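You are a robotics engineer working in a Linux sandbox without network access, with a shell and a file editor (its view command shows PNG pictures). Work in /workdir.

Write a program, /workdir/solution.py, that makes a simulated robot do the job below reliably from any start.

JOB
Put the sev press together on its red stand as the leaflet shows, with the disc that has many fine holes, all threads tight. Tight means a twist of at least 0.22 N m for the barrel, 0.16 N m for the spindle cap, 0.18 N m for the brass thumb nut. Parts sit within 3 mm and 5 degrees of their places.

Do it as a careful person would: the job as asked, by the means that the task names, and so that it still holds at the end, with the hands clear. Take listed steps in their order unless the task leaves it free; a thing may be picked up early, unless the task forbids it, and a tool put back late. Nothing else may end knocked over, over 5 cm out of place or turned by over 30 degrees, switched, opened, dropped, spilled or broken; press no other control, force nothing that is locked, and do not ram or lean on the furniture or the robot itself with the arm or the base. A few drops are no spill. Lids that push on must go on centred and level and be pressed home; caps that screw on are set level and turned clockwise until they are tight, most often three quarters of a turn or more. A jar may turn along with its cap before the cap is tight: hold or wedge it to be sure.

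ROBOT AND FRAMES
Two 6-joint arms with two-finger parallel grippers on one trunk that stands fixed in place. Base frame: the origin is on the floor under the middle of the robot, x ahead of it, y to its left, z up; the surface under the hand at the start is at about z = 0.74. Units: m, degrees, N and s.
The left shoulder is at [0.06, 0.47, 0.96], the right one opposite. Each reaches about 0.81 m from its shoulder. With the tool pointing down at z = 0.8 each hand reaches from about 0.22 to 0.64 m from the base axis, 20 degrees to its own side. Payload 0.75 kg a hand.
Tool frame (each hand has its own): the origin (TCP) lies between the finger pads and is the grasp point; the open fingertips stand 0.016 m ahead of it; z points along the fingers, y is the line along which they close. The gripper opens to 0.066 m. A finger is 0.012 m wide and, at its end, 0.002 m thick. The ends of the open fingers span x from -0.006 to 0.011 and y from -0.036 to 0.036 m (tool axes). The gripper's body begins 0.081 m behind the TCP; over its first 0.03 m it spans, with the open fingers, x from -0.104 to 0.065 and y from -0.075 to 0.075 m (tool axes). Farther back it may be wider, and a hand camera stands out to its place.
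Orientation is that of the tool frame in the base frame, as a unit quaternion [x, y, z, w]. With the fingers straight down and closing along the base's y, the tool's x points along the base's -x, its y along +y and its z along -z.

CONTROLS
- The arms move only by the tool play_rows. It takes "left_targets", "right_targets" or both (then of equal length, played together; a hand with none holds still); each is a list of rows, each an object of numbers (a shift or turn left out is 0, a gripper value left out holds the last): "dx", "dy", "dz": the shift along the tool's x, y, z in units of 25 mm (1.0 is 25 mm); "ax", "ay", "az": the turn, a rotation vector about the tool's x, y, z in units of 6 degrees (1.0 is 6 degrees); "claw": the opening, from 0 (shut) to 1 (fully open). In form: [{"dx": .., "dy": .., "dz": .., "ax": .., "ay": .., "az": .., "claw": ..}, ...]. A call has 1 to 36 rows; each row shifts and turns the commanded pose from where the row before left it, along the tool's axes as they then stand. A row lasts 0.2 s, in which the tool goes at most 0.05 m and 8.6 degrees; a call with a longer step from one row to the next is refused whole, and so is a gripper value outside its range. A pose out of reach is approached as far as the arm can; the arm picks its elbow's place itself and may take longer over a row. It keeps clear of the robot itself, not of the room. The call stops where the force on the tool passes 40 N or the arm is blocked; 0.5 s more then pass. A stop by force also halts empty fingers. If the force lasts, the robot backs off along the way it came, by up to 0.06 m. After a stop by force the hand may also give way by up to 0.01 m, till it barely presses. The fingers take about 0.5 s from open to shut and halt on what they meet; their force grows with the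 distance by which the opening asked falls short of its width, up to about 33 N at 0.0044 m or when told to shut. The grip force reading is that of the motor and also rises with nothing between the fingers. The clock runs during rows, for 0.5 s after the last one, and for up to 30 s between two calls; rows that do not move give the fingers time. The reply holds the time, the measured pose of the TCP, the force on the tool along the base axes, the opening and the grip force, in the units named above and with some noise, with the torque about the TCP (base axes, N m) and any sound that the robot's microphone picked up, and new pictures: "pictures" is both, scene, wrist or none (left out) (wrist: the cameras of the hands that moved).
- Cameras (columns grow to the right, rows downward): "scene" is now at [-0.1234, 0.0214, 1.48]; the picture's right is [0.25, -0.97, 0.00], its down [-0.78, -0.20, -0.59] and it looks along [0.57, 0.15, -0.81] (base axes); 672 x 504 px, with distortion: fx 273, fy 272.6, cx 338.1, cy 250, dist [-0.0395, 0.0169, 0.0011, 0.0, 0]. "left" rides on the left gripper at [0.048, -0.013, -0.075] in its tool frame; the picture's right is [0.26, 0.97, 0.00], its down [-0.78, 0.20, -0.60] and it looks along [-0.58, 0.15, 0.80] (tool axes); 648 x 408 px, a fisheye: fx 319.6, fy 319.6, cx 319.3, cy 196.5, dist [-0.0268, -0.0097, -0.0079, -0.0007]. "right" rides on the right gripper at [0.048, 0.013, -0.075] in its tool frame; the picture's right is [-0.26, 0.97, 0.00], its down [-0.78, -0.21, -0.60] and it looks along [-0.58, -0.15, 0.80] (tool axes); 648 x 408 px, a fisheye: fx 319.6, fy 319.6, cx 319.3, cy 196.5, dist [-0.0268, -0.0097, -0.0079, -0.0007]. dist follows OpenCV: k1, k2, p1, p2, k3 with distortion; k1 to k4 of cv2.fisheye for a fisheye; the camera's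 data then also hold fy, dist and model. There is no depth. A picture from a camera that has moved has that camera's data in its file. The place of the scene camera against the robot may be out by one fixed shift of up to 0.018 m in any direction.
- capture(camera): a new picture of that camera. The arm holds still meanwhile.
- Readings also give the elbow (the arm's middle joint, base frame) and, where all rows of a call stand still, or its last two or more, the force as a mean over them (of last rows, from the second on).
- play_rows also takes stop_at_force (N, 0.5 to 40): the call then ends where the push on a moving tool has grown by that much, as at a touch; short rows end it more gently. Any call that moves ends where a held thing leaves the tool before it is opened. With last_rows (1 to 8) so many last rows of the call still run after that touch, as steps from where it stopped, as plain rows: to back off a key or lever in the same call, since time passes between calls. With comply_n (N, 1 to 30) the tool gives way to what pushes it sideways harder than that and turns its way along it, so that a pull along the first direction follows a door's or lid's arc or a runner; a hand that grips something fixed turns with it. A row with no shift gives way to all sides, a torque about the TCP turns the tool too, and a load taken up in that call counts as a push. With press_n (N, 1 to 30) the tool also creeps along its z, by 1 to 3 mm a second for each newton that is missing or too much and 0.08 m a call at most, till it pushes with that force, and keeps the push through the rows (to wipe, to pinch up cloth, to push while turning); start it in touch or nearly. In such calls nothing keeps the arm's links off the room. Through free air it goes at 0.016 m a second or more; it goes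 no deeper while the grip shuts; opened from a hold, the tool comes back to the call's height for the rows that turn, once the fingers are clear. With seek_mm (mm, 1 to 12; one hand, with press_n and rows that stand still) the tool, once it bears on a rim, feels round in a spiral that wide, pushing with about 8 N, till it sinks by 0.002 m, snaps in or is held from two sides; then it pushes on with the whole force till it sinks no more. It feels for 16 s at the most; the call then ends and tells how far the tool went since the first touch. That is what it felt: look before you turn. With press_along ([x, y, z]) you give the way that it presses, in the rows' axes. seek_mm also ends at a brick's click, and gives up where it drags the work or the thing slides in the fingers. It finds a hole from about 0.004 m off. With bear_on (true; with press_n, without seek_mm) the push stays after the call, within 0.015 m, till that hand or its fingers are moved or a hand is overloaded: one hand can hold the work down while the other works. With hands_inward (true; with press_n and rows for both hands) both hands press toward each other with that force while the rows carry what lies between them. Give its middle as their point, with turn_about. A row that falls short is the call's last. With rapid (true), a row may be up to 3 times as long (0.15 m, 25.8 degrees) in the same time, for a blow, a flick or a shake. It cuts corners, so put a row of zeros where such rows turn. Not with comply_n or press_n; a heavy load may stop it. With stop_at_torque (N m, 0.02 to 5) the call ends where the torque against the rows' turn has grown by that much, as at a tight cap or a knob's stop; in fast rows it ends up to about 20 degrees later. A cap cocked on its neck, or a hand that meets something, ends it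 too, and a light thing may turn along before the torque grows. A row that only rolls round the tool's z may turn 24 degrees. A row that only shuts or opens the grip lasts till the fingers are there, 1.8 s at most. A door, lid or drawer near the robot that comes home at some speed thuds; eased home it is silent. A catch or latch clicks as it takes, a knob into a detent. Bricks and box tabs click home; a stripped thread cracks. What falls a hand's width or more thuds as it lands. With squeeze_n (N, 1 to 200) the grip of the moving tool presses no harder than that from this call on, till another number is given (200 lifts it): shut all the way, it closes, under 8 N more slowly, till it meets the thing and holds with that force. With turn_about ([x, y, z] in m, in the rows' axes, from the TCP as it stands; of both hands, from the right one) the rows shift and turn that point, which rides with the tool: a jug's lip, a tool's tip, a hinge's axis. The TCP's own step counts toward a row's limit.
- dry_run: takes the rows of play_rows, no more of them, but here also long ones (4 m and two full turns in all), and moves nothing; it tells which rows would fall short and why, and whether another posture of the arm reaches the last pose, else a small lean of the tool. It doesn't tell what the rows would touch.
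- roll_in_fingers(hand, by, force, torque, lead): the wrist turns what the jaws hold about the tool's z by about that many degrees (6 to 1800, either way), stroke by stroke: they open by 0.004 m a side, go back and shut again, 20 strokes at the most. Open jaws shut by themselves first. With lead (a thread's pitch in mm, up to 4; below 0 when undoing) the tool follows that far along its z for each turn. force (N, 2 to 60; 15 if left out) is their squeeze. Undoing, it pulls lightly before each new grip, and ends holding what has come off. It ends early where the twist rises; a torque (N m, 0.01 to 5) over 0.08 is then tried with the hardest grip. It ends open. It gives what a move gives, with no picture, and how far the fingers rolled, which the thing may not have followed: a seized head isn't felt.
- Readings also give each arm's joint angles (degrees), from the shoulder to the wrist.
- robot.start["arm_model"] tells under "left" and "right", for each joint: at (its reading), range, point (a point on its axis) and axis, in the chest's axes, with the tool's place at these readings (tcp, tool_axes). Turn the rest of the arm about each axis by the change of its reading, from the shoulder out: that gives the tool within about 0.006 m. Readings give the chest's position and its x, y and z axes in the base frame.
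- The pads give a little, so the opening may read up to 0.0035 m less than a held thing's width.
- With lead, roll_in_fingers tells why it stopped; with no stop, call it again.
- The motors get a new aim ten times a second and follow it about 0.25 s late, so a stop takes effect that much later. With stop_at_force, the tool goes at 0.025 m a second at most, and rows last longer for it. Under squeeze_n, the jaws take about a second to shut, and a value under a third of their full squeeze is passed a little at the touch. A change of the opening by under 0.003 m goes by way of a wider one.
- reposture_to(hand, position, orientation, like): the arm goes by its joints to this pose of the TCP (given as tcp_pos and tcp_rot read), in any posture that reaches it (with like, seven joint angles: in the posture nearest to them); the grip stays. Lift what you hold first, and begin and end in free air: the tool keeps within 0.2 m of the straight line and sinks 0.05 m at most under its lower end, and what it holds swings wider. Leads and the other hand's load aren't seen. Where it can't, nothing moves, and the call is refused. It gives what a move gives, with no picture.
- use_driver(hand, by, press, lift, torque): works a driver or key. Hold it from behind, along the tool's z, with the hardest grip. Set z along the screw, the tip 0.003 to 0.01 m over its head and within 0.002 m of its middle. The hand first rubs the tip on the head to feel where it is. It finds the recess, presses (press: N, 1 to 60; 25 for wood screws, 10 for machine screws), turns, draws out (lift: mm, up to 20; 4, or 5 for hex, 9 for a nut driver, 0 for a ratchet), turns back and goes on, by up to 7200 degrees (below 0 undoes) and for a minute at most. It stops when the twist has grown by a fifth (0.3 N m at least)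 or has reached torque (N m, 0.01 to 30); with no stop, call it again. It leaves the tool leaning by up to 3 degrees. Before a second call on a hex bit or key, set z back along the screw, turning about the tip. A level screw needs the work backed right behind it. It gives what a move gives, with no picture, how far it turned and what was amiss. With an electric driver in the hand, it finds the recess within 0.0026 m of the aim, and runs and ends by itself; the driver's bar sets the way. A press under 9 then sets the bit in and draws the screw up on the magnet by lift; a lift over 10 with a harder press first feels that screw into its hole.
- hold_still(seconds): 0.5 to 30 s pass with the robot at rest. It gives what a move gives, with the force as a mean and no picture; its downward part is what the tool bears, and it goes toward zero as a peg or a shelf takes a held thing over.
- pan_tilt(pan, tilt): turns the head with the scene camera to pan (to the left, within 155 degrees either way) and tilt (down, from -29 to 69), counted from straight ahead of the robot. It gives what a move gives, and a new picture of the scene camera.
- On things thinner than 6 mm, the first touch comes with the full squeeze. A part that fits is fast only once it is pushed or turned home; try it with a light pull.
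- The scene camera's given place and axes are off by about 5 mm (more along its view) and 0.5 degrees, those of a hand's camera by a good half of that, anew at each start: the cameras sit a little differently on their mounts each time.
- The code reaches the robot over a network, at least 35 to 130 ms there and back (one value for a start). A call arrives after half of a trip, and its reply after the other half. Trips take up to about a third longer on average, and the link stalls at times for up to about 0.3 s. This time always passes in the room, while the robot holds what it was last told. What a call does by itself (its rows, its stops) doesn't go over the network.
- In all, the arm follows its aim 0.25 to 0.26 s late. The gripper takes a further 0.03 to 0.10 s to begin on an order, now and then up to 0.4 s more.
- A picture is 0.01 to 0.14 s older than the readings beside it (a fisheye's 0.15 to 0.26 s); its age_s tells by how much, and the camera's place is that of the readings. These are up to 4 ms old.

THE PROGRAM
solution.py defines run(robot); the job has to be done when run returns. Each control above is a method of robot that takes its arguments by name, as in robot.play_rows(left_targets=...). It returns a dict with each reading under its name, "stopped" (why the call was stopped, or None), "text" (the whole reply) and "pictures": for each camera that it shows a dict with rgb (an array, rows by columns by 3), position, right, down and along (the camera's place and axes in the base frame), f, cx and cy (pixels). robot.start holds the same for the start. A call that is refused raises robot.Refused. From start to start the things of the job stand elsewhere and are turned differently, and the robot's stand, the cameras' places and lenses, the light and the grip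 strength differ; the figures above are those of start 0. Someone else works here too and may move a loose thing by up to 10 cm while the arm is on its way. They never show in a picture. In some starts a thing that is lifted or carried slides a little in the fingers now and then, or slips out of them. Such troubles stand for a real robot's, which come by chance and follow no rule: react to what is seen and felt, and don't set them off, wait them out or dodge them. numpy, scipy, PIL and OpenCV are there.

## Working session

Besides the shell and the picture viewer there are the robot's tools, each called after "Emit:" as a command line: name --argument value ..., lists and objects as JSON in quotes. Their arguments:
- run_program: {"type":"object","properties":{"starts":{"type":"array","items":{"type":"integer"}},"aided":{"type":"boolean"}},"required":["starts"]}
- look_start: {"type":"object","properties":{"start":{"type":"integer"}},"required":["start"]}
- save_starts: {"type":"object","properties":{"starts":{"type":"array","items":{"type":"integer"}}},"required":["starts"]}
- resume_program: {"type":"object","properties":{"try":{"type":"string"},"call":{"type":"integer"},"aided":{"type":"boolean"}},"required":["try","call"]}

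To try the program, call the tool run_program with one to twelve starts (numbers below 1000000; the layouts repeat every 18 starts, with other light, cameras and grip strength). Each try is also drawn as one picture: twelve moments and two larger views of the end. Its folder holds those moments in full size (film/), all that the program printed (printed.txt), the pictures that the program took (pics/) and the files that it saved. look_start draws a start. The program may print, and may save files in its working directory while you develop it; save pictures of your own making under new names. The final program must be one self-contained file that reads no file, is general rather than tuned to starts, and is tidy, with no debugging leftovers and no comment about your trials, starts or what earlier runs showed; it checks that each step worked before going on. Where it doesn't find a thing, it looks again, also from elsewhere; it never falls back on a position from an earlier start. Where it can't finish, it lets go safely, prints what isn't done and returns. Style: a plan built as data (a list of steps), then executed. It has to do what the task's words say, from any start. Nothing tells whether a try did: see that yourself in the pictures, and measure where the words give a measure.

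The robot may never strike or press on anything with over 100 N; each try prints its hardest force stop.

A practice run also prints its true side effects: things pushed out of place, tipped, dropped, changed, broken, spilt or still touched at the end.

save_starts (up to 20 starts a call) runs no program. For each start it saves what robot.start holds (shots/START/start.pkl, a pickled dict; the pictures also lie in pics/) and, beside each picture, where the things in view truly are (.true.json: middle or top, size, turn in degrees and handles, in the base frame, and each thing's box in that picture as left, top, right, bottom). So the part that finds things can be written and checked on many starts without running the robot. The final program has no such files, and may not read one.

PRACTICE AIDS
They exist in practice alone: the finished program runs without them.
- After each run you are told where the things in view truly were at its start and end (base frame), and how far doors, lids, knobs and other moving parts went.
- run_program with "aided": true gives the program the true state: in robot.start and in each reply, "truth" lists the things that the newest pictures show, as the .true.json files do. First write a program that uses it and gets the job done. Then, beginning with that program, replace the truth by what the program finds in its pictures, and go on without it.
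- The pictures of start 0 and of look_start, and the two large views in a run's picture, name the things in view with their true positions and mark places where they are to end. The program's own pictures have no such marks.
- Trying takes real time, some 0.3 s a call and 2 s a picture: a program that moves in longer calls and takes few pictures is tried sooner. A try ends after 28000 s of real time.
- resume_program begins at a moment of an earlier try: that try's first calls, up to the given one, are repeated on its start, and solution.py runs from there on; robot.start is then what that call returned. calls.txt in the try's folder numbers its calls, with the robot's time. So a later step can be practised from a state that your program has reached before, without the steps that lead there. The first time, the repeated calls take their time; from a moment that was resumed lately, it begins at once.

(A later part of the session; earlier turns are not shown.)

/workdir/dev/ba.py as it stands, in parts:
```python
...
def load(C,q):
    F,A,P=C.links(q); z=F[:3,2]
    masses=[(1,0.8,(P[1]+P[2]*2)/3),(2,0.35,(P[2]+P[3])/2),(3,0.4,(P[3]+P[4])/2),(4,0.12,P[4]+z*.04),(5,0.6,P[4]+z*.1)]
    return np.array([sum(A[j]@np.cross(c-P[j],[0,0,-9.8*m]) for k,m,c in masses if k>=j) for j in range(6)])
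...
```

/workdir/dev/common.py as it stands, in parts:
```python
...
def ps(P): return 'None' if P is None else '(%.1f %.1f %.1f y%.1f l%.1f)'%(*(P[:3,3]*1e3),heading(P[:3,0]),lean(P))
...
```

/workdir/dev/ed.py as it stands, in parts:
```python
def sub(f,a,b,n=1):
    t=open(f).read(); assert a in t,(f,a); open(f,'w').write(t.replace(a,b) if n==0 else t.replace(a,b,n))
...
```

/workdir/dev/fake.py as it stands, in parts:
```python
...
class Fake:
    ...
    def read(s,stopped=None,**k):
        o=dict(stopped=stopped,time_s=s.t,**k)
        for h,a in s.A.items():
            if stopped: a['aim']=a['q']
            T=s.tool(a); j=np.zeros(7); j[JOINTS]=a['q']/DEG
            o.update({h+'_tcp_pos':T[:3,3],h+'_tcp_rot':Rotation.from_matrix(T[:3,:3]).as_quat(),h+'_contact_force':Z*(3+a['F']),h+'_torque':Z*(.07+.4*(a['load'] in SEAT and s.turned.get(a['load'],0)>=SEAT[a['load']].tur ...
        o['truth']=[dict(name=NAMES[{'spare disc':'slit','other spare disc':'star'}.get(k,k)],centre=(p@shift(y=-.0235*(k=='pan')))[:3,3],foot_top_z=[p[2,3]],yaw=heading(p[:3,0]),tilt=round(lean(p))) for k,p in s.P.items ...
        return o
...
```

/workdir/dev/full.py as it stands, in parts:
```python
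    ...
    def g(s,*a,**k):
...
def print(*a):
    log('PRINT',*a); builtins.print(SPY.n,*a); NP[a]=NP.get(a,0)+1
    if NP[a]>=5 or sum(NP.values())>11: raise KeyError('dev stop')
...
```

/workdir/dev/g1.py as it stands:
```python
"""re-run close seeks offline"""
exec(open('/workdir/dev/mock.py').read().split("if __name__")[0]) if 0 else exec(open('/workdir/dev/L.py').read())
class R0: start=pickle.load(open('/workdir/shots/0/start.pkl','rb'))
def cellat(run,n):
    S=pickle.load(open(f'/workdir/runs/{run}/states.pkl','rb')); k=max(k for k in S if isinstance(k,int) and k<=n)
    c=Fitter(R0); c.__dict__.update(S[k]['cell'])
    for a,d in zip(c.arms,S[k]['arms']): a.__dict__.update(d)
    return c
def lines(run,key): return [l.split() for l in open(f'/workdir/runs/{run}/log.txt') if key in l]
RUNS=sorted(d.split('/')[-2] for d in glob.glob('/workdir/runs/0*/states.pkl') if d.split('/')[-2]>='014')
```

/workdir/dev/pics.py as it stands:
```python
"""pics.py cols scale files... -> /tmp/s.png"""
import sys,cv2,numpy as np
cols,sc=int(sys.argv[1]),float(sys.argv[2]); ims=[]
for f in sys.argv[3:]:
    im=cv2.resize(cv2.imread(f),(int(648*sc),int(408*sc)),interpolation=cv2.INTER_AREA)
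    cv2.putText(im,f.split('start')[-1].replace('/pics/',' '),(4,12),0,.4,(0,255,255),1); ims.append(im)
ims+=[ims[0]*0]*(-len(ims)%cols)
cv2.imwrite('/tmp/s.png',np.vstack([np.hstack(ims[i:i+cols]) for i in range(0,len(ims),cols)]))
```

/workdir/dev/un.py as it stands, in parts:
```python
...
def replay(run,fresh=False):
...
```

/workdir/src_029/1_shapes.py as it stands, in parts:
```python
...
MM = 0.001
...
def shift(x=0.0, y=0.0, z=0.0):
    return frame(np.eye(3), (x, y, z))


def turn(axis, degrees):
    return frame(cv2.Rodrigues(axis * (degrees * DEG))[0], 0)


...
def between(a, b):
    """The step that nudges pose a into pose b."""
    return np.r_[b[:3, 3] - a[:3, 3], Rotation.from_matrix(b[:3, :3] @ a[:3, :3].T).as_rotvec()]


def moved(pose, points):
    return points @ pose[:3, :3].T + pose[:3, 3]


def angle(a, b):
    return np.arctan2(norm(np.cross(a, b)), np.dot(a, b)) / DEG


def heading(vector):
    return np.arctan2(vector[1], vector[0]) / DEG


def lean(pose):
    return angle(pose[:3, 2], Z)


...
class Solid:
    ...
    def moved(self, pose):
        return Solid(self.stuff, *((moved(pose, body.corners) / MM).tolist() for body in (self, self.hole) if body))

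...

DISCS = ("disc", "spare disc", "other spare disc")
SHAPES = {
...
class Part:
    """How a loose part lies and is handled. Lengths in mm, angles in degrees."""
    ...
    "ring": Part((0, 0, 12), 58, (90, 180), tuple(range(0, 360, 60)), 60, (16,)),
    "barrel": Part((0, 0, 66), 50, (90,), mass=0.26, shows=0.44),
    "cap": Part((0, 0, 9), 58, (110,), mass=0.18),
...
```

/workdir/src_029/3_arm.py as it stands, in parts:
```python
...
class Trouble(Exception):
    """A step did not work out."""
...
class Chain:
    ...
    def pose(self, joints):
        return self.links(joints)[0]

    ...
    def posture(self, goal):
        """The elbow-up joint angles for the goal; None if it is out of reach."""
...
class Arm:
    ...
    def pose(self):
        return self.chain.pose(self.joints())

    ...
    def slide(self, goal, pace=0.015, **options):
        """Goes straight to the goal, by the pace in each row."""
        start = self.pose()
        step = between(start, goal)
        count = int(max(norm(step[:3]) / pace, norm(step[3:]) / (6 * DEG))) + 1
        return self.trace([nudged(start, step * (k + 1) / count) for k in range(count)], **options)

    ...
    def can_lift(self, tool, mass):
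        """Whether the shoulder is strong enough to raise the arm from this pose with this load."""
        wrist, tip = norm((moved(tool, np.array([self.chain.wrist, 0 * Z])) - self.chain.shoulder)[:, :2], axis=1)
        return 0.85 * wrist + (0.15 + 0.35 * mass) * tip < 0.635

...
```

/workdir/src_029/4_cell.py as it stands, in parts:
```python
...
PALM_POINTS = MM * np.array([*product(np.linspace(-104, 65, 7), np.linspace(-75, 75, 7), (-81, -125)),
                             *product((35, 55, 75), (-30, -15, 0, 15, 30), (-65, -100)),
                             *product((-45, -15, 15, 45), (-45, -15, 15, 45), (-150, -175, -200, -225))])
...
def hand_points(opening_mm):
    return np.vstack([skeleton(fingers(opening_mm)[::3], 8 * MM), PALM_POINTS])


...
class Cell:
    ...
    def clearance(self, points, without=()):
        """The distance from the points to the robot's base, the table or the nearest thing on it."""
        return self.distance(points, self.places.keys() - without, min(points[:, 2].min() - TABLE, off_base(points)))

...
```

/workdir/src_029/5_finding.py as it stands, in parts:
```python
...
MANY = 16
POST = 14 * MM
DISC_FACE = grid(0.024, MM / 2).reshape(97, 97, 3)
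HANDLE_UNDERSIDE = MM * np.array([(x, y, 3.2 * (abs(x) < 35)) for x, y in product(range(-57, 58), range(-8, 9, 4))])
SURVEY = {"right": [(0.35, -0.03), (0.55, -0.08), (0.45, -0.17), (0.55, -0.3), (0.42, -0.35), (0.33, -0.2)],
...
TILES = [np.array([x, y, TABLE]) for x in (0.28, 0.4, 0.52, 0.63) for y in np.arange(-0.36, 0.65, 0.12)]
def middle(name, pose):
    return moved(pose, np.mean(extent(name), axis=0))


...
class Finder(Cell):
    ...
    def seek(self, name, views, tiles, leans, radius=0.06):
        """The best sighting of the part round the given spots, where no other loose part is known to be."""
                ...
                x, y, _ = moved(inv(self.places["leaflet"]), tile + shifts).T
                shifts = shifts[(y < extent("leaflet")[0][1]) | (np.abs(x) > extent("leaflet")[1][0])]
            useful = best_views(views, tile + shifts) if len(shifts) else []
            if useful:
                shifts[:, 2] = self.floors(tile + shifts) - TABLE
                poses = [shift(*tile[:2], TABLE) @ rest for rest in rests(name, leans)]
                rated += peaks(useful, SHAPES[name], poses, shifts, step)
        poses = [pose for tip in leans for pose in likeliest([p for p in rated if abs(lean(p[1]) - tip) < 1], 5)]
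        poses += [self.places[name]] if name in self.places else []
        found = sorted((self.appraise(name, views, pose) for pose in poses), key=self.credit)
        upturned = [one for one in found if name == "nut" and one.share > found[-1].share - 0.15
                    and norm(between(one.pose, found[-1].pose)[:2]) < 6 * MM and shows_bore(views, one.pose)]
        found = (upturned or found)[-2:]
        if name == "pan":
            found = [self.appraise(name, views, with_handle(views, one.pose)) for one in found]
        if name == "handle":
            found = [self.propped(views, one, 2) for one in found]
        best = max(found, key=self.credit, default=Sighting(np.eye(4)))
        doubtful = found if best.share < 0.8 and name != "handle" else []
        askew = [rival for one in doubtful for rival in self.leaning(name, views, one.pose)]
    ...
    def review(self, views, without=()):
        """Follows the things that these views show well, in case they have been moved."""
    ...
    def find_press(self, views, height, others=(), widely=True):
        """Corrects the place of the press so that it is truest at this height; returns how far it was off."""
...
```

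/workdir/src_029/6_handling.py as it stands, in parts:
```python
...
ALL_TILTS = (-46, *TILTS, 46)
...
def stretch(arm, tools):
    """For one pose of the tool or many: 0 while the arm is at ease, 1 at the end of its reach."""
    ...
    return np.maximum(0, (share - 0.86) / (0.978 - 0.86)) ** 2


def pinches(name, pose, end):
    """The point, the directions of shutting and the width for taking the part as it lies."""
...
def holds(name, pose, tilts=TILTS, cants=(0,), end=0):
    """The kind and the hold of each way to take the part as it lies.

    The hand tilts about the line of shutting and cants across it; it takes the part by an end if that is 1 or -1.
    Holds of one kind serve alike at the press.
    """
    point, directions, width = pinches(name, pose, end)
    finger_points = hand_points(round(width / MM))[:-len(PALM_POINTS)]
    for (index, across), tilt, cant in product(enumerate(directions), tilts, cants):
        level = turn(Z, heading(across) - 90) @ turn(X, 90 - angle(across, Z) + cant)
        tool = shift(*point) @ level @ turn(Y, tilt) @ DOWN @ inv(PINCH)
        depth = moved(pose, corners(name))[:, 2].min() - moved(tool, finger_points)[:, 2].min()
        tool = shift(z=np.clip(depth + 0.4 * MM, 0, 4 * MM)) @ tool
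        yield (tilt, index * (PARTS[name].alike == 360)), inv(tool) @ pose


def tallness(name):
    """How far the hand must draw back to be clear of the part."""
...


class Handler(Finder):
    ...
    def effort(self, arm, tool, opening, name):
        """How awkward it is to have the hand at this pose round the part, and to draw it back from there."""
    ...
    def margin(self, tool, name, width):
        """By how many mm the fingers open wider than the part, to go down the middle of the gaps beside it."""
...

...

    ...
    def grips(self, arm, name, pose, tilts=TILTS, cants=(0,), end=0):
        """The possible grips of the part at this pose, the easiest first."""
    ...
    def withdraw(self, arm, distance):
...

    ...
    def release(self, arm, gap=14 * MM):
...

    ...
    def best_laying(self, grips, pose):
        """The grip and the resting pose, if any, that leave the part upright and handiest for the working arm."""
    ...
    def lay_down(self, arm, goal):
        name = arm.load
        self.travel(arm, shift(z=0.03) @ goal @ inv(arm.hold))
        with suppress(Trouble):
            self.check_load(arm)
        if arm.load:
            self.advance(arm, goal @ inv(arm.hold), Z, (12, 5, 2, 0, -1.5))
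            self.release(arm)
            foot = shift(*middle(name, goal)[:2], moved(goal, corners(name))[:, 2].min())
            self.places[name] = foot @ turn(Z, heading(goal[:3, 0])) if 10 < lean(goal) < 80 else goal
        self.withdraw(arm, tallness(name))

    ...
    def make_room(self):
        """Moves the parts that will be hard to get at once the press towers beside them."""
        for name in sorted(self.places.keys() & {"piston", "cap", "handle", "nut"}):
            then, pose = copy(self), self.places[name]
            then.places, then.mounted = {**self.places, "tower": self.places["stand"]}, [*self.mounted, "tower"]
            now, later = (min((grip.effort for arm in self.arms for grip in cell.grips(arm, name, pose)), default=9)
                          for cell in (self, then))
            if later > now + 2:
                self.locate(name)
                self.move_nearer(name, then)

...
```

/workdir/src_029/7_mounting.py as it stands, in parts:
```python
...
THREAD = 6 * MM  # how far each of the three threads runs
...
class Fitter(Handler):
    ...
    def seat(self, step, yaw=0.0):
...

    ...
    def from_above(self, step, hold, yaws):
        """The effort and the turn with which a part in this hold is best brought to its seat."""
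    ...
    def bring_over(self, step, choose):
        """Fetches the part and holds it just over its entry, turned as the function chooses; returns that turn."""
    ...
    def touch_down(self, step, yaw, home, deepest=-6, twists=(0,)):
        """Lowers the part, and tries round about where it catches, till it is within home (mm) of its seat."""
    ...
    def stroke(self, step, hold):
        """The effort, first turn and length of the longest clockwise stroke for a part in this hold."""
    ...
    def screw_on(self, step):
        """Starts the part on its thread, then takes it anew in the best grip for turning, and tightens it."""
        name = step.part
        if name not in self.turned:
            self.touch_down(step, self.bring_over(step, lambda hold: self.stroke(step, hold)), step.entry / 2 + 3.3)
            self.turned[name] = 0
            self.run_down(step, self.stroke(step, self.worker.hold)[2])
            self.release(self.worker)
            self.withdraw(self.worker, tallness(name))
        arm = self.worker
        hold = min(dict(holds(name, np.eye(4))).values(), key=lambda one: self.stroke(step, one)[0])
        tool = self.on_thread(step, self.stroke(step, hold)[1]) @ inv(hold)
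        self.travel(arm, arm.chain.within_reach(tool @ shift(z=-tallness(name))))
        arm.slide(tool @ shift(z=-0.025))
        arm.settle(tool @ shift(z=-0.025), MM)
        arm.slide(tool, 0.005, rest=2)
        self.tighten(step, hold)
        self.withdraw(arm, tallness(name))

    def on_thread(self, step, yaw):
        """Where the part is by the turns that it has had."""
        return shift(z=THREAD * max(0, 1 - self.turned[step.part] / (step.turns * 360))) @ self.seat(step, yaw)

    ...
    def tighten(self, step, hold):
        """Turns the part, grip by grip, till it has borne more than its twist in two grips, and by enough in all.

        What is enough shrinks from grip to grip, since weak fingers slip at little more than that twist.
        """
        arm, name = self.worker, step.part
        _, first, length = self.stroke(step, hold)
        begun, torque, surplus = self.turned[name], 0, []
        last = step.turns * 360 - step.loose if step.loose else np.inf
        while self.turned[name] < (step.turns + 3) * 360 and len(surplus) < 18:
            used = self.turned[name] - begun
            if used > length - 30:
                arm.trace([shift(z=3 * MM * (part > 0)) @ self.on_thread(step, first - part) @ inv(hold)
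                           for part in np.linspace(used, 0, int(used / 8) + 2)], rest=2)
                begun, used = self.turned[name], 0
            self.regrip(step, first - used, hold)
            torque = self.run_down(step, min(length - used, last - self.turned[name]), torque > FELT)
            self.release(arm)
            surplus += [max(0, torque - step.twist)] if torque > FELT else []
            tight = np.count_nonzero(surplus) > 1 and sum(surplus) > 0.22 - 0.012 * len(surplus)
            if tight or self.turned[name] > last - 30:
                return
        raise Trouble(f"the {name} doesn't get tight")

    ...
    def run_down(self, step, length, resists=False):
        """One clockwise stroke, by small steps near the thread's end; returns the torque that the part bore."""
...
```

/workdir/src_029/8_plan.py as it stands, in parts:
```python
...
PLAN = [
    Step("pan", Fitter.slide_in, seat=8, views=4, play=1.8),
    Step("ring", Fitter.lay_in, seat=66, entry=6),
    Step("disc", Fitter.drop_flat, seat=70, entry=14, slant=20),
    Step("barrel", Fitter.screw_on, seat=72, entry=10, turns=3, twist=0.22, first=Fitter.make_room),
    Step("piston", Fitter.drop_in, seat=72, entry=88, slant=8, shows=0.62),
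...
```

```bash
cd /workdir && export OPENBLAS_NUM_THREADS=1 && cat > /tmp/r3.py <<'E'
exec(open('/workdir/dev/un.py').read())
import time
run='032_start154'
c,V=replay(run)
S=c.places['stand']; print(ps(S))
for s in PLAN[:6]: c.places[s.part]=c.seat(s); c.mounted.append(s.part)
c.find_press([V(735),V(737)],.2); print(ps(c.places['stand']))
c.places['nut']=shift(.393,-.127,.744)
c.places['spare disc']=shift(.369,.357,.758); c.places['other spare disc']=shift(.378,.513,.758)
c.worker=c.left
ims=[]
def why(c,pose):
    name='handle'
    for arm in c.arms:
      for cants in [(0,),(-15,15),(-28,28),(-40,40)]:
        for end in (-1,0,1):
            width=pinches(name,pose,end)[2]; cnt=[0]*5
            for kind,hold in holds(name,pose,ALL_TILTS,cants,end):
                tool=pose@inv(hold); above=tool@shift(z=-tallness(name))
                if not(stretch(arm,above)<.95 and arm.chain.posture(above) is not None and stretch(arm,tool)<1): continue
                cnt[0]+=1
                if not arm.can_lift(tool,.1): continue
                cnt[1]+=1
                if c.clearance(moved(above,PALM_POINTS))<5*MM: continue
                cnt[2]+=1
                op=width+c.margin(tool,name,width)*MM
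                if c.effort(arm,tool,op,name)<np.inf: cnt[3]+=1
            print(arm.side[0],cants[-1],end,cnt[:4],end='; ')
      print()
for a,b in ((729,731),(743,745),(758,760),(844,846)):
    vs=[V(a),V(b)]
    c.places['handle']=shift(.55,.07,.748)@turn(Z,77)
    f=c.seek('handle',vs,[np.array([.55,.07,.755])],(0,90),.03); print(f.share,ps(f.pose))
    c.places['handle']=f.pose
    why(c,f.pose)
    G=[g for arm in c.arms for g in c.grips(arm,'handle',f.pose,ALL_TILTS)]
    print([(g.arm.side,g.kind,round(g.effort,1)) for g in G],c.best_laying(G,f.pose)[0] is not None)
pickle.dump(c.places,open('/tmp/pl154.pkl','wb'))
E
time python3 /tmp/r3.py;cd runs/032_start154/pics && python3 /workdir/dev/pics.py 3 0.66 729_left.png 731_left.png 846_left.png 849_right.png 851_right.png 865_right.png
```

```text
cal True
(445.3 194.0 739.6 y85.0 l0.0)
(445.3 193.3 739.6 y85.1 l0.0)
0.6802729353579428 (557.9 62.6 739.9 y79.4 l0.0)
l 0 -1 [0, 0, 0, 0]; l 0 0 [3, 3, 0, 0]; l 0 1 [6, 6, 1, 0]; l 15 -1 [8, 8, 1, 0]; l 15 0 [10, 10, 0, 0]; l 15 1 [13, 13, 0, 0]; l 28 -1 [11, 11, 3, 0]; l 28 0 [12, 12, 2, 0]; l 28 1 [14, 14, 1, 0]; l 40 -1 [6, 6, 4, 0]; l 40 0 [8, 8, 4, 0]; l 40 1 [9, 9, 2, 0]; 
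r 0 -1 [4, 4, 4, 0]; r 0 0 [0, 0, 0, 0]; r 0 1 [0, 0, 0, 0]; r 15 -1 [2, 2, 2, 0]; r 15 0 [0, 0, 0, 0]; r 15 1 [0, 0, 0, 0]; r 28 -1 [2, 2, 2, 0]; r 28 0 [0, 0, 0, 0]; r 28 1 [0, 0, 0, 0]; r 40 -1 [1, 1, 1, 0]; r 40 0 [0, 0, 0, 0]; r 40 1 [0, 0, 0, 0]; 
[] False
0.717936335561209 (554.4 62.4 744.2 y75.3 l4.5)
l 0 -1 [0, 0, 0, 0]; l 0 0 [0, 0, 0, 0]; l 0 1 [2, 2, 0, 0]; l 15 -1 [8, 8, 5, 1]; l 15 0 [12, 12, 2, 0]; l 15 1 [14, 14, 2, 0]; l 28 -1 [12, 12, 3, 2]; l 28 0 [14, 14, 2, 2]; l 28 1 [16, 16, 1, 0]; l 40 -1 [6, 6, 4, 0]; l 40 0 [8, 8, 3, 0]; l 40 1 [8, 8, 3, 0]; 
r 0 -1 [4, 4, 4, 1]; r 0 0 [0, 0, 0, 0]; r 0 1 [0, 0, 0, 0]; r 15 -1 [4, 4, 4, 2]; r 15 0 [0, 0, 0, 0]; r 15 1 [0, 0, 0, 0]; r 28 -1 [2, 2, 2, 1]; r 28 0 [0, 0, 0, 0]; r 28 1 [0, 0, 0, 0]; r 40 -1 [1, 1, 1, 0]; r 40 0 [2, 2, 2, 0]; r 40 1 [0, 0, 0, 0]; 
[] False
0.6989183791630215 (554.4 62.6 744.3 y76.8 l4.5)
l 0 -1 [0, 0, 0, 0]; l 0 0 [0, 0, 0, 0]; l 0 1 [6, 6, 1, 0]; l 15 -1 [8, 8, 2, 0]; l 15 0 [11, 11, 0, 0]; l 15 1 [14, 14, 1, 0]; l 28 -1 [12, 12, 3, 2]; l 28 0 [14, 14, 2, 2]; l 28 1 [14, 14, 1, 0]; l 40 -1 [6, 6, 4, 0]; l 40 0 [8, 8, 4, 0]; l 40 1 [8, 8, 3, 0]; 
r 0 -1 [4, 4, 4, 0]; r 0 0 [0, 0, 0, 0]; r 0 1 [0, 0, 0, 0]; r 15 -1 [3, 3, 3, 2]; r 15 0 [0, 0, 0, 0]; r 15 1 [0, 0, 0, 0]; r 28 -1 [2, 2, 2, 1]; r 28 0 [0, 0, 0, 0]; r 28 1 [0, 0, 0, 0]; r 40 -1 [1, 1, 1, 0]; r 40 0 [0, 0, 0, 0]; r 40 1 [0, 0, 0, 0]; 
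[] False
0.71201150937567 (554.7 62.5 744.2 y75.0 l4.5)
l 0 -1 [0, 0, 0, 0]; l 0 0 [0, 0, 0, 0]; l 0 1 [1, 1, 0, 0]; l 15 -1 [8, 8, 5, 1]; l 15 0 [12, 12, 2, 0]; l 15 1 [14, 14, 3, 0]; l 28 -1 [12, 12, 3, 2]; l 28 0 [14, 14, 2, 2]; l 28 1 [16, 16, 1, 0]; l 40 -1 [6, 6, 4, 0]; l 40 0 [8, 8, 3, 0]; l 40 1 [8, 8, 3, 0]; 
r 0 -1 [4, 4, 4, 1]; r 0 0 [0, 0, 0, 0]; r 0 1 [0, 0, 0, 0]; r 15 -1 [4, 4, 4, 2]; r 15 0 [0, 0, 0, 0]; r 15 1 [0, 0, 0, 0]; r 28 -1 [2, 2, 2, 0]; r 28 0 [0, 0, 0, 0]; r 28 1 [0, 0, 0, 0]; r 40 -1 [1, 1, 1, 0]; r 40 0 [2, 2, 2, 0]; r 40 1 [0, 0, 0, 0]; 
[] False
real	0m45.225s
user	0m45.058s
sys	0m0.149s
```

View /tmp/s.png

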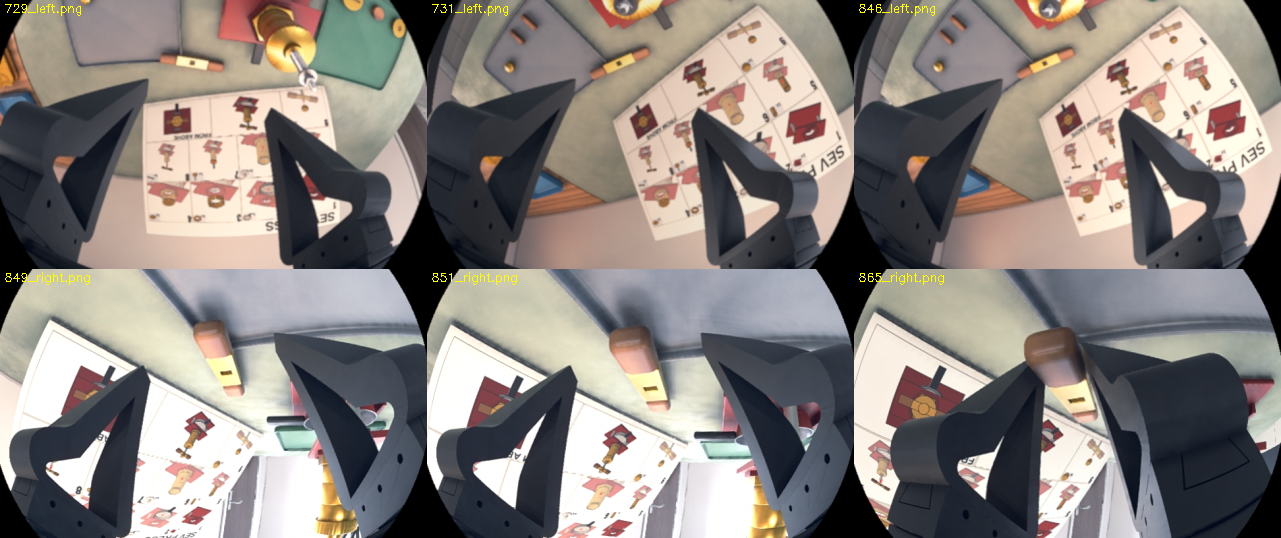

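```bash
cd /workdir && export OPENBLAS_NUM_THREADS=1 && cat > /tmp/r4.py <<'E'
exec(open('/workdir/dev/un.py').read())
import time
run='032_start154'
c,V=replay(run)
c.places=pickle.load(open('/tmp/pl154.pkl','rb')); c.worker=c.left
c.mounted=[s.part for s in PLAN[:6]]
pose=c.places['handle']; name='handle'
step=PLAN[6]
kinds = dict(holds(name, np.eye(4)))
later = {kind: c.from_above(step,hold,np.arange(0,360,90))[0] for kind, hold in kinds.items()}
c.drawbacks.update({(name, kind): min(later[kind] - min(later.values()), 20) for kind in kinds})
def trial(c,then=None):
  for cants in [(0,), (-15, 0, 15), (-28, 28), (-40, 40)]:
    easiest = {}; t=time.time()
    for arm, end in product(c.arms, (-1, 0, 1) if any(cants) else [0]):
        for grip in c.grips(arm, name, pose, ALL_TILTS, cants, end):
            easiest.setdefault((arm, end, grip.kind, round(grip.hold[0, 2]), round(grip.hold[1, 2])), grip)
    g,goal=(then or c).best_laying(list(easiest.values()),pose)
    print(cants,[(k[0].side[0],k[1],k[2][0],round(g.effort,1)) for k,g in easiest.items()],g and (g.arm.side,g.kind,ps(goal)),round(time.time()-t))
trial(c)
c.mounted=['pan','ring','disc']
c.places['barrel']=shift(.491,-.241,.74); c.places['cap']=shift(.514,-.049,.744); c.places['piston']=shift(.592,-.109,.74)
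then=copy(c); then.places,then.mounted={**c.places,'tower':c.places['stand']},[*c.mounted,'tower']
vs=[V(n) for n in c.survey_pics]
P=c.places.pop('handle'); f=c.seek('handle',vs,TILES,(0,)); print('survey',f.share,ps(f.pose))
for p in (pose,f.pose):
  c.places['handle']=then.places['handle']=p
  for cell in (c,then): print([(g.arm.side[0],g.kind[0],round(g.effort,1)) for arm in c.arms for g in cell.grips(arm,name,p)])
trial(c,then)
E
time python3 /tmp/r4.py; grep -n tower src/*.py
```

```text
(0,) [] None 0
(-15, 0, 15) [('l', -1, -40, np.float64(4.7)), ('r', -1, 40, np.float64(2.5)), ('r', -1, 30, np.float64(2.9)), ('r', -1, -30, np.float64(3.3))] ('right', (40, 0), '(420.0 -30.0 745.6 y105.0 l0.0)') 2
(-28, 28) [('l', -1, 0, np.float64(3.7)), ('l', -1, -10, np.float64(4.1)), ('l', 0, 10, np.float64(2.8)), ('l', 0, 0, np.float64(3.8))] ('left', (10, 0), '(465.5 419.9 748.5 y165.0 l4.5)') 1
(-40, 40) [] None 0
survey 0.6271729764279725 (551.0 64.6 746.2 y76.1 l6.5)
[]
[]
[]
[]
(0,) [] None 0
(-15, 0, 15) [('l', -1, -20, np.float64(3.5)), ('l', -1, -30, np.float64(4.5)), ('l', -1, -40, np.float64(4.7)), ('l', 0, 10, np.float64(1.8)), ('l', 0, -10, np.float64(2.0)), ('l', 0, 20, np.float64(2.5)), ('l', 0, -20, np.float64(2.5)), ('l', 1, 0, np.float64(4.3)), ('l', 1, 20, np.float64(4.3)), ('l', 1, -10, np.float64(4.5)), ('l', 1, 10, np.float64(4.8)), ('r', -1, 30, np.float64(2.9)), ('r', -1, 40, np.float64(2.9)), ('r', -1, -30, np.float64(3.3))] ('left', (10, 0), '(465.0 420.0 746.0 y-15.0 l0.0)') 3
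(-28, 28) [('l', -1, 0, np.float64(3.7)), ('l', -1, -10, np.float64(4.1)), ('l', 0, 10, np.float64(2.8)), ('l', 0, 0, np.float64(3.1))] ('left', (10, 0), '(465.5 419.9 748.5 y165.0 l4.5)') 1
(-40, 40) [] None 0
src/1_shapes.py:207:    "tower": [Solid("unseen", rod(58, 66, 215, sides=12)), Solid("unseen", rod(90, 215, 245, sides=12))],
src/6_handling.py:333:        """Moves the parts that will be hard to get at once the press towers beside them."""
src/6_handling.py:336:            then.places, then.mounted = {**self.places, "tower": self.places["stand"]}, [*self.mounted, "tower"]
real	0m28.186s
user	0m28.061s
sys	0m0.112s
```

```bash
cd /workdir && export OPENBLAS_NUM_THREADS=1 && cat > /tmp/r5.py <<'E'
exec(open('/tmp/r4.py').read().split('\ntrial(c)')[0])
vs=[V(n) for n in c.survey_pics]
print(ps(c.places['grey tray']),ps(c.places['leaflet'])); c.review(vs); print(ps(c.places['grey tray']))
for a,b in ((743,745),(758,760),(772,774),(786,788),(844,846)):
    vs=[V(a),V(b)]; c.review(vs,['handle'])
    f=c.seek('handle',vs,[middle('handle',c.places['handle'])],(0,90),.03); print(f.share,ps(f.pose),ps(c.places['grey tray']))
    pose=c.places['handle']=f.pose
    trial(c)
E
time python3 /tmp/r5.py | sed 's/np.float64//g'; sed -n '/def clearance/,/def escapes/p' src/4_cell.py
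```

```text
(442.5 -74.3 740.0 y-90.4 l0.0) (731.6 171.3 740.0 y-78.7 l0.0)
(438.6 -77.2 740.0 y-90.7 l0.0)
0.7366349111384093 (554.2 62.5 744.2 y76.0 l4.5) (438.6 -77.2 740.0 y-90.7 l0.0)
(0,) [] None 0
(-15, 0, 15) [('l', -1, -40, (4.7)), ('r', -1, -46, (2.5)), ('r', -1, 30, (2.9)), ('r', -1, -30, (3.3))] ('right', (-46, 0), '(420.0 -30.0 744.1 y106.0 l0.0)') 1
(-28, 28) [('l', -1, 0, (3.7)), ('l', -1, -10, (4.1)), ('l', 0, 10, (2.8)), ('l', 0, 0, (3.4)), ('r', -1, 20, (4.6))] ('left', (10, 0), '(480.5 419.9 748.5 y166.0 l4.5)') 1
(-40, 40) [] None 0
0.7089972467220098 (558.0 62.8 739.9 y78.9 l0.0) (438.6 -77.2 740.0 y-90.7 l0.0)
(0,) [] None 0
(-15, 0, 15) [] None 0
(-28, 28) [] None 0
(-40, 40) [] None 0
0.7210570880788076 (554.5 66.4 746.2 y81.7 l6.5) (438.6 -77.2 740.0 y-90.7 l0.0)
(0,) [] None 0
(-15, 0, 15) [('l', 1, 20, (2.6)), ('l', 1, -30, (2.6)), ('l', 1, -40, (3.5))] ('left', (20, 0), '(480.0 450.0 744.0 y51.7 l0.0)') 1
(-28, 28) [('l', 0, 10, (2.1)), ('l', 1, 20, (4.5))] ('left', (10, 0), '(479.2 420.1 750.5 y171.7 l6.5)') 1
(-40, 40) [] None 0
0.7099497039887304 (557.6 62.8 740.0 y79.9 l0.0) (438.6 -77.2 740.0 y-90.7 l0.0)
(0,) [] None 0
(-15, 0, 15) [] None 0
(-28, 28) [] None 0
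(-40, 40) [] None 0
0.6862894104654136 (556.8 62.5 739.8 y76.7 l0.0) (438.6 -77.2 740.0 y-90.7 l0.0)
(0,) [] None 0
(-15, 0, 15) [] None 0
(-28, 28) [] None 0
(-40, 40) [] None 0
    def clearance(self, points, without=()):
        """The distance from the points to the robot's base, the table or the nearest thing on it."""
        return self.distance(points, self.places.keys() - without, min(points[:, 2].min() - TABLE, off_base(points)))

    def distance(self, points, names, most):
        for name in names:
            local = moved(inv(self.places[name]), points)
            low, high = extent(name)
            local = local[np.maximum(low - local, local - high).max(1) < most]
            if len(local):
                most = min(most, *(solid.distance(local).min() for solid in SHAPES[name]))
        return most

    def room(self, arm, joints, opening=None, without=()):
        """The clearance of the forearm and the hand: as it is with its load, or empty at a given opening."""
        pose, _, points = arm.chain.links(joints)
        limbs = [moved(pose, hand_points(round((opening or arm.reading("width")) / MM))),
                 *np.linspace(points[2] + FOREARM_GIRTH, points[4] + FOREARM_GIRTH, 12)]
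        if arm.load and not opening:
            limbs.append(moved(pose @ arm.hold, part_points(arm.load)))
        return self.clearance(np.vstack(limbs), without)

    def escapes(self, arm, joints, margin, veer):
real	0m37.046s
user	0m36.994s
sys	0m0.200s
```

```bash
cd /workdir && export OPENBLAS_NUM_THREADS=1 && cat > /tmp/e.py <<'E'
exec(open('/workdir/dev/ed.py').read())
sub('src/1_shapes.py','''"barrel": Part((0, 0, 66), 50, (90,), mass=0.26, shows=0.44),''','''"barrel": Part((0, 0, 66), 50, (90,), mass=0.26, shows=0.44, upturned=((0, 0, 22), 50)),''')
sub('src/5_finding.py','''POST = 14 * MM
''','''POST = 14 * MM
END_FOR_END = shift(z=0.088) @ turn(X, 180)  # turns the barrel over
''')
sub('src/5_finding.py','''        poses += [self.places[name]] if name in self.places else []
''','''        poses += [self.places[name]] if name in self.places else []
        if name == "barrel" and name in self.places:  # its ends look alike, so it is taken not to have turned over
            poses = [pose @ END_FOR_END if angle(pose[:3, 2], poses[-1][:3, 2]) > 100 else pose for pose in poses]
''')
sub('src/6_handling.py','''    finger_points = hand_points(round(width / MM))[:-len(PALM_POINTS)]''','''    finger_points = hand_points(round(width / MM) + 6)[:-len(PALM_POINTS)]''')
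sub('src/6_handling.py','''            if later > now + 2:''','''            if later > min(now, 4) + 2:''')
sub('src/6_handling.py','''            self.places[name] = foot @ turn(Z, heading(goal[:3, 0])) if 10 < lean(goal) < 80 else goal''','''            rights_itself = 10 < lean(goal) < (25 if name == "barrel" else 80)
            self.places[name] = foot @ turn(Z, heading(goal[:3, 0])) if rights_itself else goal''')
sub('src/7_mounting.py','''            self.touch_down(step, self.bring_over(step, lambda hold: self.stroke(step, hold)), step.entry / 2 + 3.3)
            self.turned[name] = 0
            self.run_down(step, self.stroke(step, self.worker.hold)[2])
            self.release(self.worker)
            self.withdraw(self.worker, tallness(name))
''','''            self.start_thread(step)
''')
sub('src/7_mounting.py','''    def on_thread(self, step, yaw):''','''    def start_thread(self, step):
        """Sets the part on its thread and gives it a first stroke. The barrel's wrong end sinks in unscrewed."""
        self.touch_down(step, self.bring_over(step, lambda hold: self.stroke(step, hold)), step.entry / 2 + 3.3)
        arm, name = self.worker, step.part
        if name == "barrel" and between(self.seat(step), arm.pose() @ arm.hold)[2] < 0.55 * THREAD:
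            arm.slide(shift(z=0.04) @ arm.pose(), 0.003)
            arm.hold = arm.hold @ END_FOR_END
            raise Trouble("the barrel is upside down")
        self.turned[name] = 0
        self.run_down(step, self.stroke(step, arm.hold)[2])
        self.release(arm)
        self.withdraw(arm, tallness(name))

    def on_thread(self, step, yaw):''')
sub('src/7_mounting.py','''        while self.turned[name] < (step.turns + 3) * 360 and len(surplus) < 18:''','''        while self.turned[name] < (step.turns + 3) * 360 and len(surplus) < 18:''')
sub('src/7_mounting.py','''        raise Trouble(f"the {name} doesn't get tight")''','''        if name == "barrel":  # it gives the fingers so good a hold that it can't be on its thread
            del self.turned[name]
        raise Trouble(f"the {name} doesn't get tight")''')
E
python3 /tmp/e.py && python3 build.py && cat dev/whole.py dev/fake.py | head -90
```

```text
"""whole.py layouts: all fetches of a layout by the kinematic robot"""
exec(open('/workdir/dev/drops.py').read().split("if __name__==")[0])
for s in eval(sys.argv[1]):
    c=cell(s); out=[]; c.knocks={}; rig(c,out); t0=time.process_time(); rg=np.random.default_rng(s)
    lift,hover=c.lift,c.hover
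    def l(a):
        p=a.pose(); t=time.process_time(); lift(a); d=norm(between(p,a.pose())[:2])
        if d>2*MM: out.append(f'ASIDE{d/MM:.0f}')
    def h(g):
        hover(g)
        if g.arm.w<OPEN-MM: out.append(f'NARROW{g.arm.w/MM:.0f}')
    c.lift,c.hover=l,h
    for st in PLAN[:8]:
        name=c.target=st.part; out.append('| '+name)
        f={'pan':lambda h:c.way_in(st,h),'ring':lambda h:c.from_above(st,h,range(0,360,60)),'handle':lambda h:c.from_above(st,h,range(0,360,90))}.get(name,(lambda h:c.stroke(st,h)) if st.twist else (lambda h:c.from_above(st,h,range(0,360,20))))
        def finish():
            if st.first: st.first(c)
            a=c.fetch(name,lambda h:f(h)[0]); e,yaw=f(a.hold)[:2]
            c.travel(a,c.seat(st)@shift(z=.065)@yaw[0]@inv(a.hold) if name=='pan' else shift(z=(st.entry+25)*MM)@c.seat(st,yaw)@inv(a.hold))
        try: finish()
        except Trouble as e: out.append('FAIL '+str(e))
        c.worker.load=None; c.worker.w=OPEN; c.places[name]=c.seat(st,0 if name=='pan' else rg.uniform(0,360)); c.mounted.append(name)
        c.worker.j=c.worker.chain.posture(shift(0.33,0.56*c.worker.sign,1.0)@DOWN)
    c.mounted.remove('pan'); c.target='pan'; c.measure=lambda st:Sighting(np.eye(4),10,10)
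    def finish(): c.slide_in(PLAN[-1]); out.append('| again '+c.worker.side); c.mounted.append('pan'); [c.let_go(a) or c.park(a) for a in c.arms]
    try: finish()
    except Trouble as e: out.append('| AGAIN FAIL '+str(e))
    print(s,'%.0fs'%(time.process_time()-t0),' '.join(out).replace('0.','.'),c.knocks or '',flush=True)
"""fake.py LAYOUT [seed] [trouble rate]: crude stand-in robot that runs solution.py offline, to catch program errors"""
import os,runpy
__name__='x'
exec(open('/workdir/dev/mock.py').read())
COL=dict(red=(170,50,50),steel=(200,200,205),dark=(50,50,58),brass=(190,150,50),wood=(175,115,85),paper=(225,220,215),green=(60,130,105),grey=(120,122,135),finger=(35,38,45),unseen=(35,38,45))
SEAT={s.part:s for s in PLAN[:8]}
class Fake:
    class Refused(Exception): pass
    def __init__(s,n,seed,rate):
        c=cell(n); s.c=c; s.P=c.places; s.rng=np.random.default_rng(seed); s.rate=rate; s.t=0; s.st=st=c.robot.start; s.on=[]; s.turned={}
        if 'green tray' not in s.P:
            g=s.P['green tray']=shift(z=-.018)@s.P['disc']@shift(y=.072)
        s.P.setdefault('other spare disc',s.P['disc']@shift(-.078)); s.P.setdefault('leaflet',shift(.72,.15,TABLE)@turn(Z,-90))
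        s.A={a.side:dict(ch=a.chain,q=a.joints(),aim=a.joints(),fr=a.friction,w=.066,m=a.mount,load=None,F=0.) for a in c.arms}
        s.start=dict(st,**s.read()); s.start['pictures']=st['pictures']
    def tool(s,a): return a['ch'].pose(a['q'])
    def read(s,stopped=None,**k):
        o=dict(stopped=stopped,time_s=s.t,**k)
        for h,a in s.A.items():
            if stopped: a['aim']=a['q']
            T=s.tool(a); j=np.zeros(7); j[JOINTS]=a['q']/DEG
            o.update({h+'_tcp_pos':T[:3,3],h+'_tcp_rot':Rotation.from_matrix(T[:3,:3]).as_quat(),h+'_contact_force':Z*(3+a['F']),h+'_torque':Z*(.07+.4*(a['load'] in SEAT and s.turned.get(a['load'],0)>=SEAT[a['load']].turns*360>0)),h+'_width':a['w'],h+'_joint angles':j})
        o['truth']=[dict(name=NAMES[{'spare disc':'slit','other spare disc':'star'}.get(k,k)],centre=(p@shift(y=-.0235*(k=='pan')))[:3,3],foot_top_z=[p[2,3]],yaw=heading(p[:3,0]),tilt=round(lean(p))) for k,p in s.P.items()]
        return o
    def shot(s,cam,place):
        sh=dict(s.st['pictures'][cam],position=place[:3,3],right=place[:3,0],down=place[:3,1],along=place[:3,2]); H,W=sh['rgb'].shape[:2]
        if not hasattr(s,cam):
            K=np.array([[sh['f'],0,sh['cx']],[0,sh['fy'],sh['cy']],[0,0,1]]); uv=np.dstack(np.indices((H,W))[::-1]).reshape(-1,1,2).astype(float)
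            r=np.c_[(cv2.fisheye if cam!='scene' else cv2).undistortPoints(uv,K,np.array(sh['dist'],float))[:,0],np.ones(H*W)]; setattr(s,cam,r/norm(r,axis=1)[:,None])
        eye=place[:3,3]; rays=getattr(s,cam)@place[:3,:3].T; D=np.where(rays[:,2]<-.01,(TABLE-eye[2])/np.minimum(rays[:,2],-.01),5); C=np.tile((165.,172,158),(H*W,1))
        for shape,p in [(SHAPES[k],p) for k,p in s.P.items()]+[(fingers(round(a['w']/MM,1)),s.tool(a)) for a in s.A.values()]:
            e=moved(inv(p),eye)
            for so in shape:
                d=moved(p,so.corners)-eye; d/=norm(d,axis=1)[:,None]; m=d.mean(0)/norm(d.mean(0)); i=np.nonzero(rays@m>=(d@m).min()-1e-3)[0]; r=rays[i]@p[:3,:3]
                lo,hi=((b-e)/r for b in (so.corners.min(0),so.corners.max(0))); k=np.minimum(lo,hi).max(1)<np.maximum(lo,hi).min(1); i,r=i[k],r[k]
                if not len(i): continue
                t=so.depth(e,r); k=t<D[i]; D[i[k]]=t[k]; C[i[k]]=COL[so.stuff] if so is not SHAPES['piston'][1] and so is not SHAPES['cap'][4] else (130,130,140)
                if p is s.P['disc']:
                    q=(e+r[k]*t[k,None])[:,:2]; C[i[k][(norm(q%.005-.0025,axis=1)<.0011)&(norm(q,axis=1)<.018)]]*=.3
        Q=(rays*D[:,None]).reshape(H,W,3); n=np.cross(np.gradient(Q,axis=0),np.gradient(Q,axis=1)); n/=norm(n,axis=2)[...,None]+1e-15
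        sh['rgb']=np.clip(cv2.GaussianBlur(C.reshape(H,W,3)*cv2.medianBlur((.7+.3*n@(.3,.3,.9)).astype(np.float32),5)[...,None],(0,0),.6),0,255).astype(np.uint8); return s.read(pictures={cam:sh})
    def capture(s,camera): return s.shot(camera,s.tool(s.A[camera])@s.A[camera]['m'])
    def pan_tilt(s,pan,tilt): return s.shot('scene',shift(*s.st['pictures']['scene']['position'])@turn(Z,pan-90)@turn(X,-90-tilt))
    def hold_still(s,seconds): return s.read()
    def rel(s,k): return inv(s.P['stand']@shift(z=SEAT[k].seat*MM))@s.P[k]
    def at(s,k): return k in SEAT and norm(s.rel(k)[:2,3])<.003 and lean(s.P[k])<8 and k!='pan'
    def fall(s,k,tumble=False):
        p=s.P[k]
        if s.at(k):
            if k not in s.on: s.on.append(k)
            if not SEAT[k].twist: s.P[k]=s.P['stand']@shift(z=SEAT[k].seat*MM)@turn(Z,heading(s.rel(k)[:3,0]))
            return
        tip=s.rng.choice([0,*PARTS[k].falls]) if tumble else min([0,*PARTS[k].falls],key=lambda t:abs(t-lean(p))-25*(t==0)); m=middle(k,p)
        while tumble and s.c.clearance(np.r_[m[:2],TABLE+.03][None],[k,'green tray','grey tray'])<extent(k)[1].max() : m=m+s.rng.normal(0,.01,3)
        s.P[k]=shift(*m[:2],s.c.floors(m[None])[0] if k!='pan' else TABLE+.004+.004*(norm(s.rel(k)[:2,3])<.05))@turn(Z,heading(p[:3,0]))@next(rests(k,[tip]))
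    def play_rows(s,left_targets=None,right_targets=None,**o):
        a=s.A['left' if left_targets else 'right']; rows=left_targets or right_targets; assert 0<len(rows)<=36; s.t+=.5+.2*len(rows)
        for r in rows:
            v=np.array([r.get(k,0.) for k in ('dx','dy','dz','ax','ay','az')])*np.repeat([.025,6*DEG],3)
            if norm(v[:3])>.05 or norm(v[3:])>8.6*DEG: raise s.Refused('long row')
            a['aim']=a['ch'].joints(a['ch'].pose(a['aim'])@nudged(np.eye(4),v),a['aim']); lo,hi=a['fr'](a['q']); a['q']=np.clip(a['q'],a['aim']-hi,a['aim']-lo); k=a['load']; a['F']=0.
            if k:
```

```bash
cd /workdir && export OPENBLAS_NUM_THREADS=1 && cat dev/drops.py
```

```text
"""drops.py seed count [radius]: parts dropped near the press, recovered by a perfect kinematic robot; reports knocks and dead ends"""
exec(open('/workdir/dev/mock.py').read().split("if __name__")[0])
import traceback
def rig(c,out):
    true={}
    def knock(a,j,w,what):
        pose=a.chain.pose(j); pts=moved(pose,hand_points(round(w/MM)))
        for lab,p in [('hand',pts)]+([('load',moved(pose@a.hold,part_points(a.load)))] if a.load else []):
            for n in c.places:
                if (n!=c.target or what not in('take','shut_on','release','withdraw')) and (lab=='hand' or 'tray' not in n):
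                    d=c.distance(p,[n],.01)
                    if d<-1.5*MM: c.knocks[f'{what}:{lab}-{n}']=min(round(d/MM),c.knocks.get(f'{what}:{lab}-{n}',0))
    def caller():
        return [f.name for f in traceback.extract_stack() if f.name in ('hover','pick','take','shut_on','release','withdraw','lay_down','view_from','let_go','park','finish')][-1]
    for a in c.arms:
        a.j=a.chain.posture(shift(0.33,0.56*a.sign,1.0)@DOWN); a.w=OPEN
        a.joints=lambda a=a:a.j; a.reading=lambda n,a=a:a.w; a.look=lambda:True
        a.push=lambda a=a: 30*bool(a.load and c.clearance(moved(a.pose()@a.hold,corners(a.load)))<-.3*MM)
        def follow(path,rest=0,a=a,**k):
            what=caller()
            for j in path:
                n=int(np.abs(j-a.j).max()/DEG/.7)+1 if min(c.room(a,j),c.room(a,a.j))<.03 else 1
                for q in np.linspace(a.j,j,n+1)[1:]: knock(a,q,a.w,what)
                a.j=j
        a.follow=follow; a.creep=lambda g,a=a,**k:a.follow([a.chain.joints(g,a.j)])
        def grip(o,a=a):
            o=min(o,OPEN)
            if o==0:
                ys=np.arange(-a.w/2,a.w/2,.25*MM); P=np.array([(x*MM,y,z*MM) for x in(0,4,8) for z in (15,12,9) for y in ys])
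                L=moved(inv(c.places[c.target])@a.pose(),P); ins=np.min([s.distance(L) for s in SHAPES[c.target]],0)<0
                o=np.ptp(P[ins,1])-MM if ins.any() else 0
            for w in np.linspace(a.w,o,8): knock(a,a.j,w,caller())
            a.w=o
        a.grip=grip
    c.confirm=lambda n,v:0; c.check_load=lambda a:0
    def locate(name):
        spot=middle(name,c.places[name]); screens=[o for o in ["stand",*c.mounted] if c.distance(spot[None],[o],1)>0.02]
        v=c.close_views(spot,30,0.15+norm(extent(name)[1]-extent(name)[0])/2,screens=screens)
        if len(v)<2: out.append(f'VIEWS{len(v)}')
    c.locate=locate
    pick=c.pick
    def p(g): out.append(f'{g.arm.side[0].upper()}{g.kind[0]}/{g.effort:.1f}'); pick(g)
    c.pick=p
    lay=c.lay_down
    def l(a,goal):
        n=a.load; out.append('>l%.0f'%lean(goal)); lay(a,goal)
    c.lay_down=l
def case(seed,radius=.15):
    rg=np.random.default_rng(seed); s=int(rg.integers(18)); k=int(rg.choice([1,2,3,4,5,6,6,7,7])); c=cell(s); st=PLAN[k]; name=st.part; out=[]
    for p in PLAN[:k]: c.places[p.part]=c.seat(p,0 if p.part=='pan' else rg.uniform(0,360)); c.mounted.append(p.part)
    c.places.pop(name,None); R=list(rests(name,[rg.choice([0,*PARTS[name].falls])])); R=R[:1] if name=='disc' else R
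    while 1:
        xy=c.places['stand'][:2,3]+radius*rg.uniform(.3,1)*turn(Z,rg.uniform(0,360))[:2,0]
        pose=shift(*xy,TABLE)@turn(Z,rg.uniform(0,360))@R[0]; pts=moved(pose,part_points(name))
        for z in (0,4,8):
            P=shift(z=z*MM)@pose
            if c.clearance(moved(P,part_points(name))+.5*MM*Z)>0: break
        else: continue
        m=middle(name,P)
        if z==0 or c.clearance(np.r_[m[:2],TABLE+(z-1)*MM][None])<0:
            if norm(m[:2]-c.places['stand'][:2,3])>.055: break
    c.places[name]=P; c.target=name; c.knocks={}; rig(c,out); t0=time.process_time()
    rel=moved(inv(c.places['stand']),m)
    f={'ring':lambda h:c.from_above(st,h,range(0,360,60)),'handle':lambda h:c.from_above(st,h,range(0,360,90))}.get(name,(lambda h:c.stroke(st,h)) if st.twist else (lambda h:c.from_above(st,h,range(0,360,20))))
    memo={}
    def g(h): return memo.setdefault(h.tobytes(),None) or memo.__setitem__(h.tobytes(),f(h)) or memo[h.tobytes()]
    def finish():
        a=c.fetch(name,lambda h:g(h)[0]); e,yaw=f(a.hold)[:2]
        if e==np.inf: raise Trouble('sits badly')
        c.travel(a,shift(z=(st.entry+25)*MM)@c.seat(st,yaw)@inv(a.hold))
    res='DEAD'; last=[]
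    for attempt in range(5):
        try:
            for a in c.arms if attempt else []: c.let_go(a)
            finish(); res='ok'; break
        except Trouble as t:
            out.append(f'[{str(t)[4:40]}]')
            if 'no hand' in str(t) and attempt: break
    print(seed,res,f'L{s} {name} l{lean(P):.0f} ({rel[0]/MM:.0f},{rel[1]/MM:.0f},z{z}) {time.process_time()-t0:.0f}s',' '.join(out),'KNOCK '+str(c.knocks) if c.knocks else '',flush=True)
    return c
if __name__=='__main__':
    for seed in eval(sys.argv[1]):
        try: case(seed)
        except Exception: print(seed,'CRASH',traceback.format_exc()[-600:])
```

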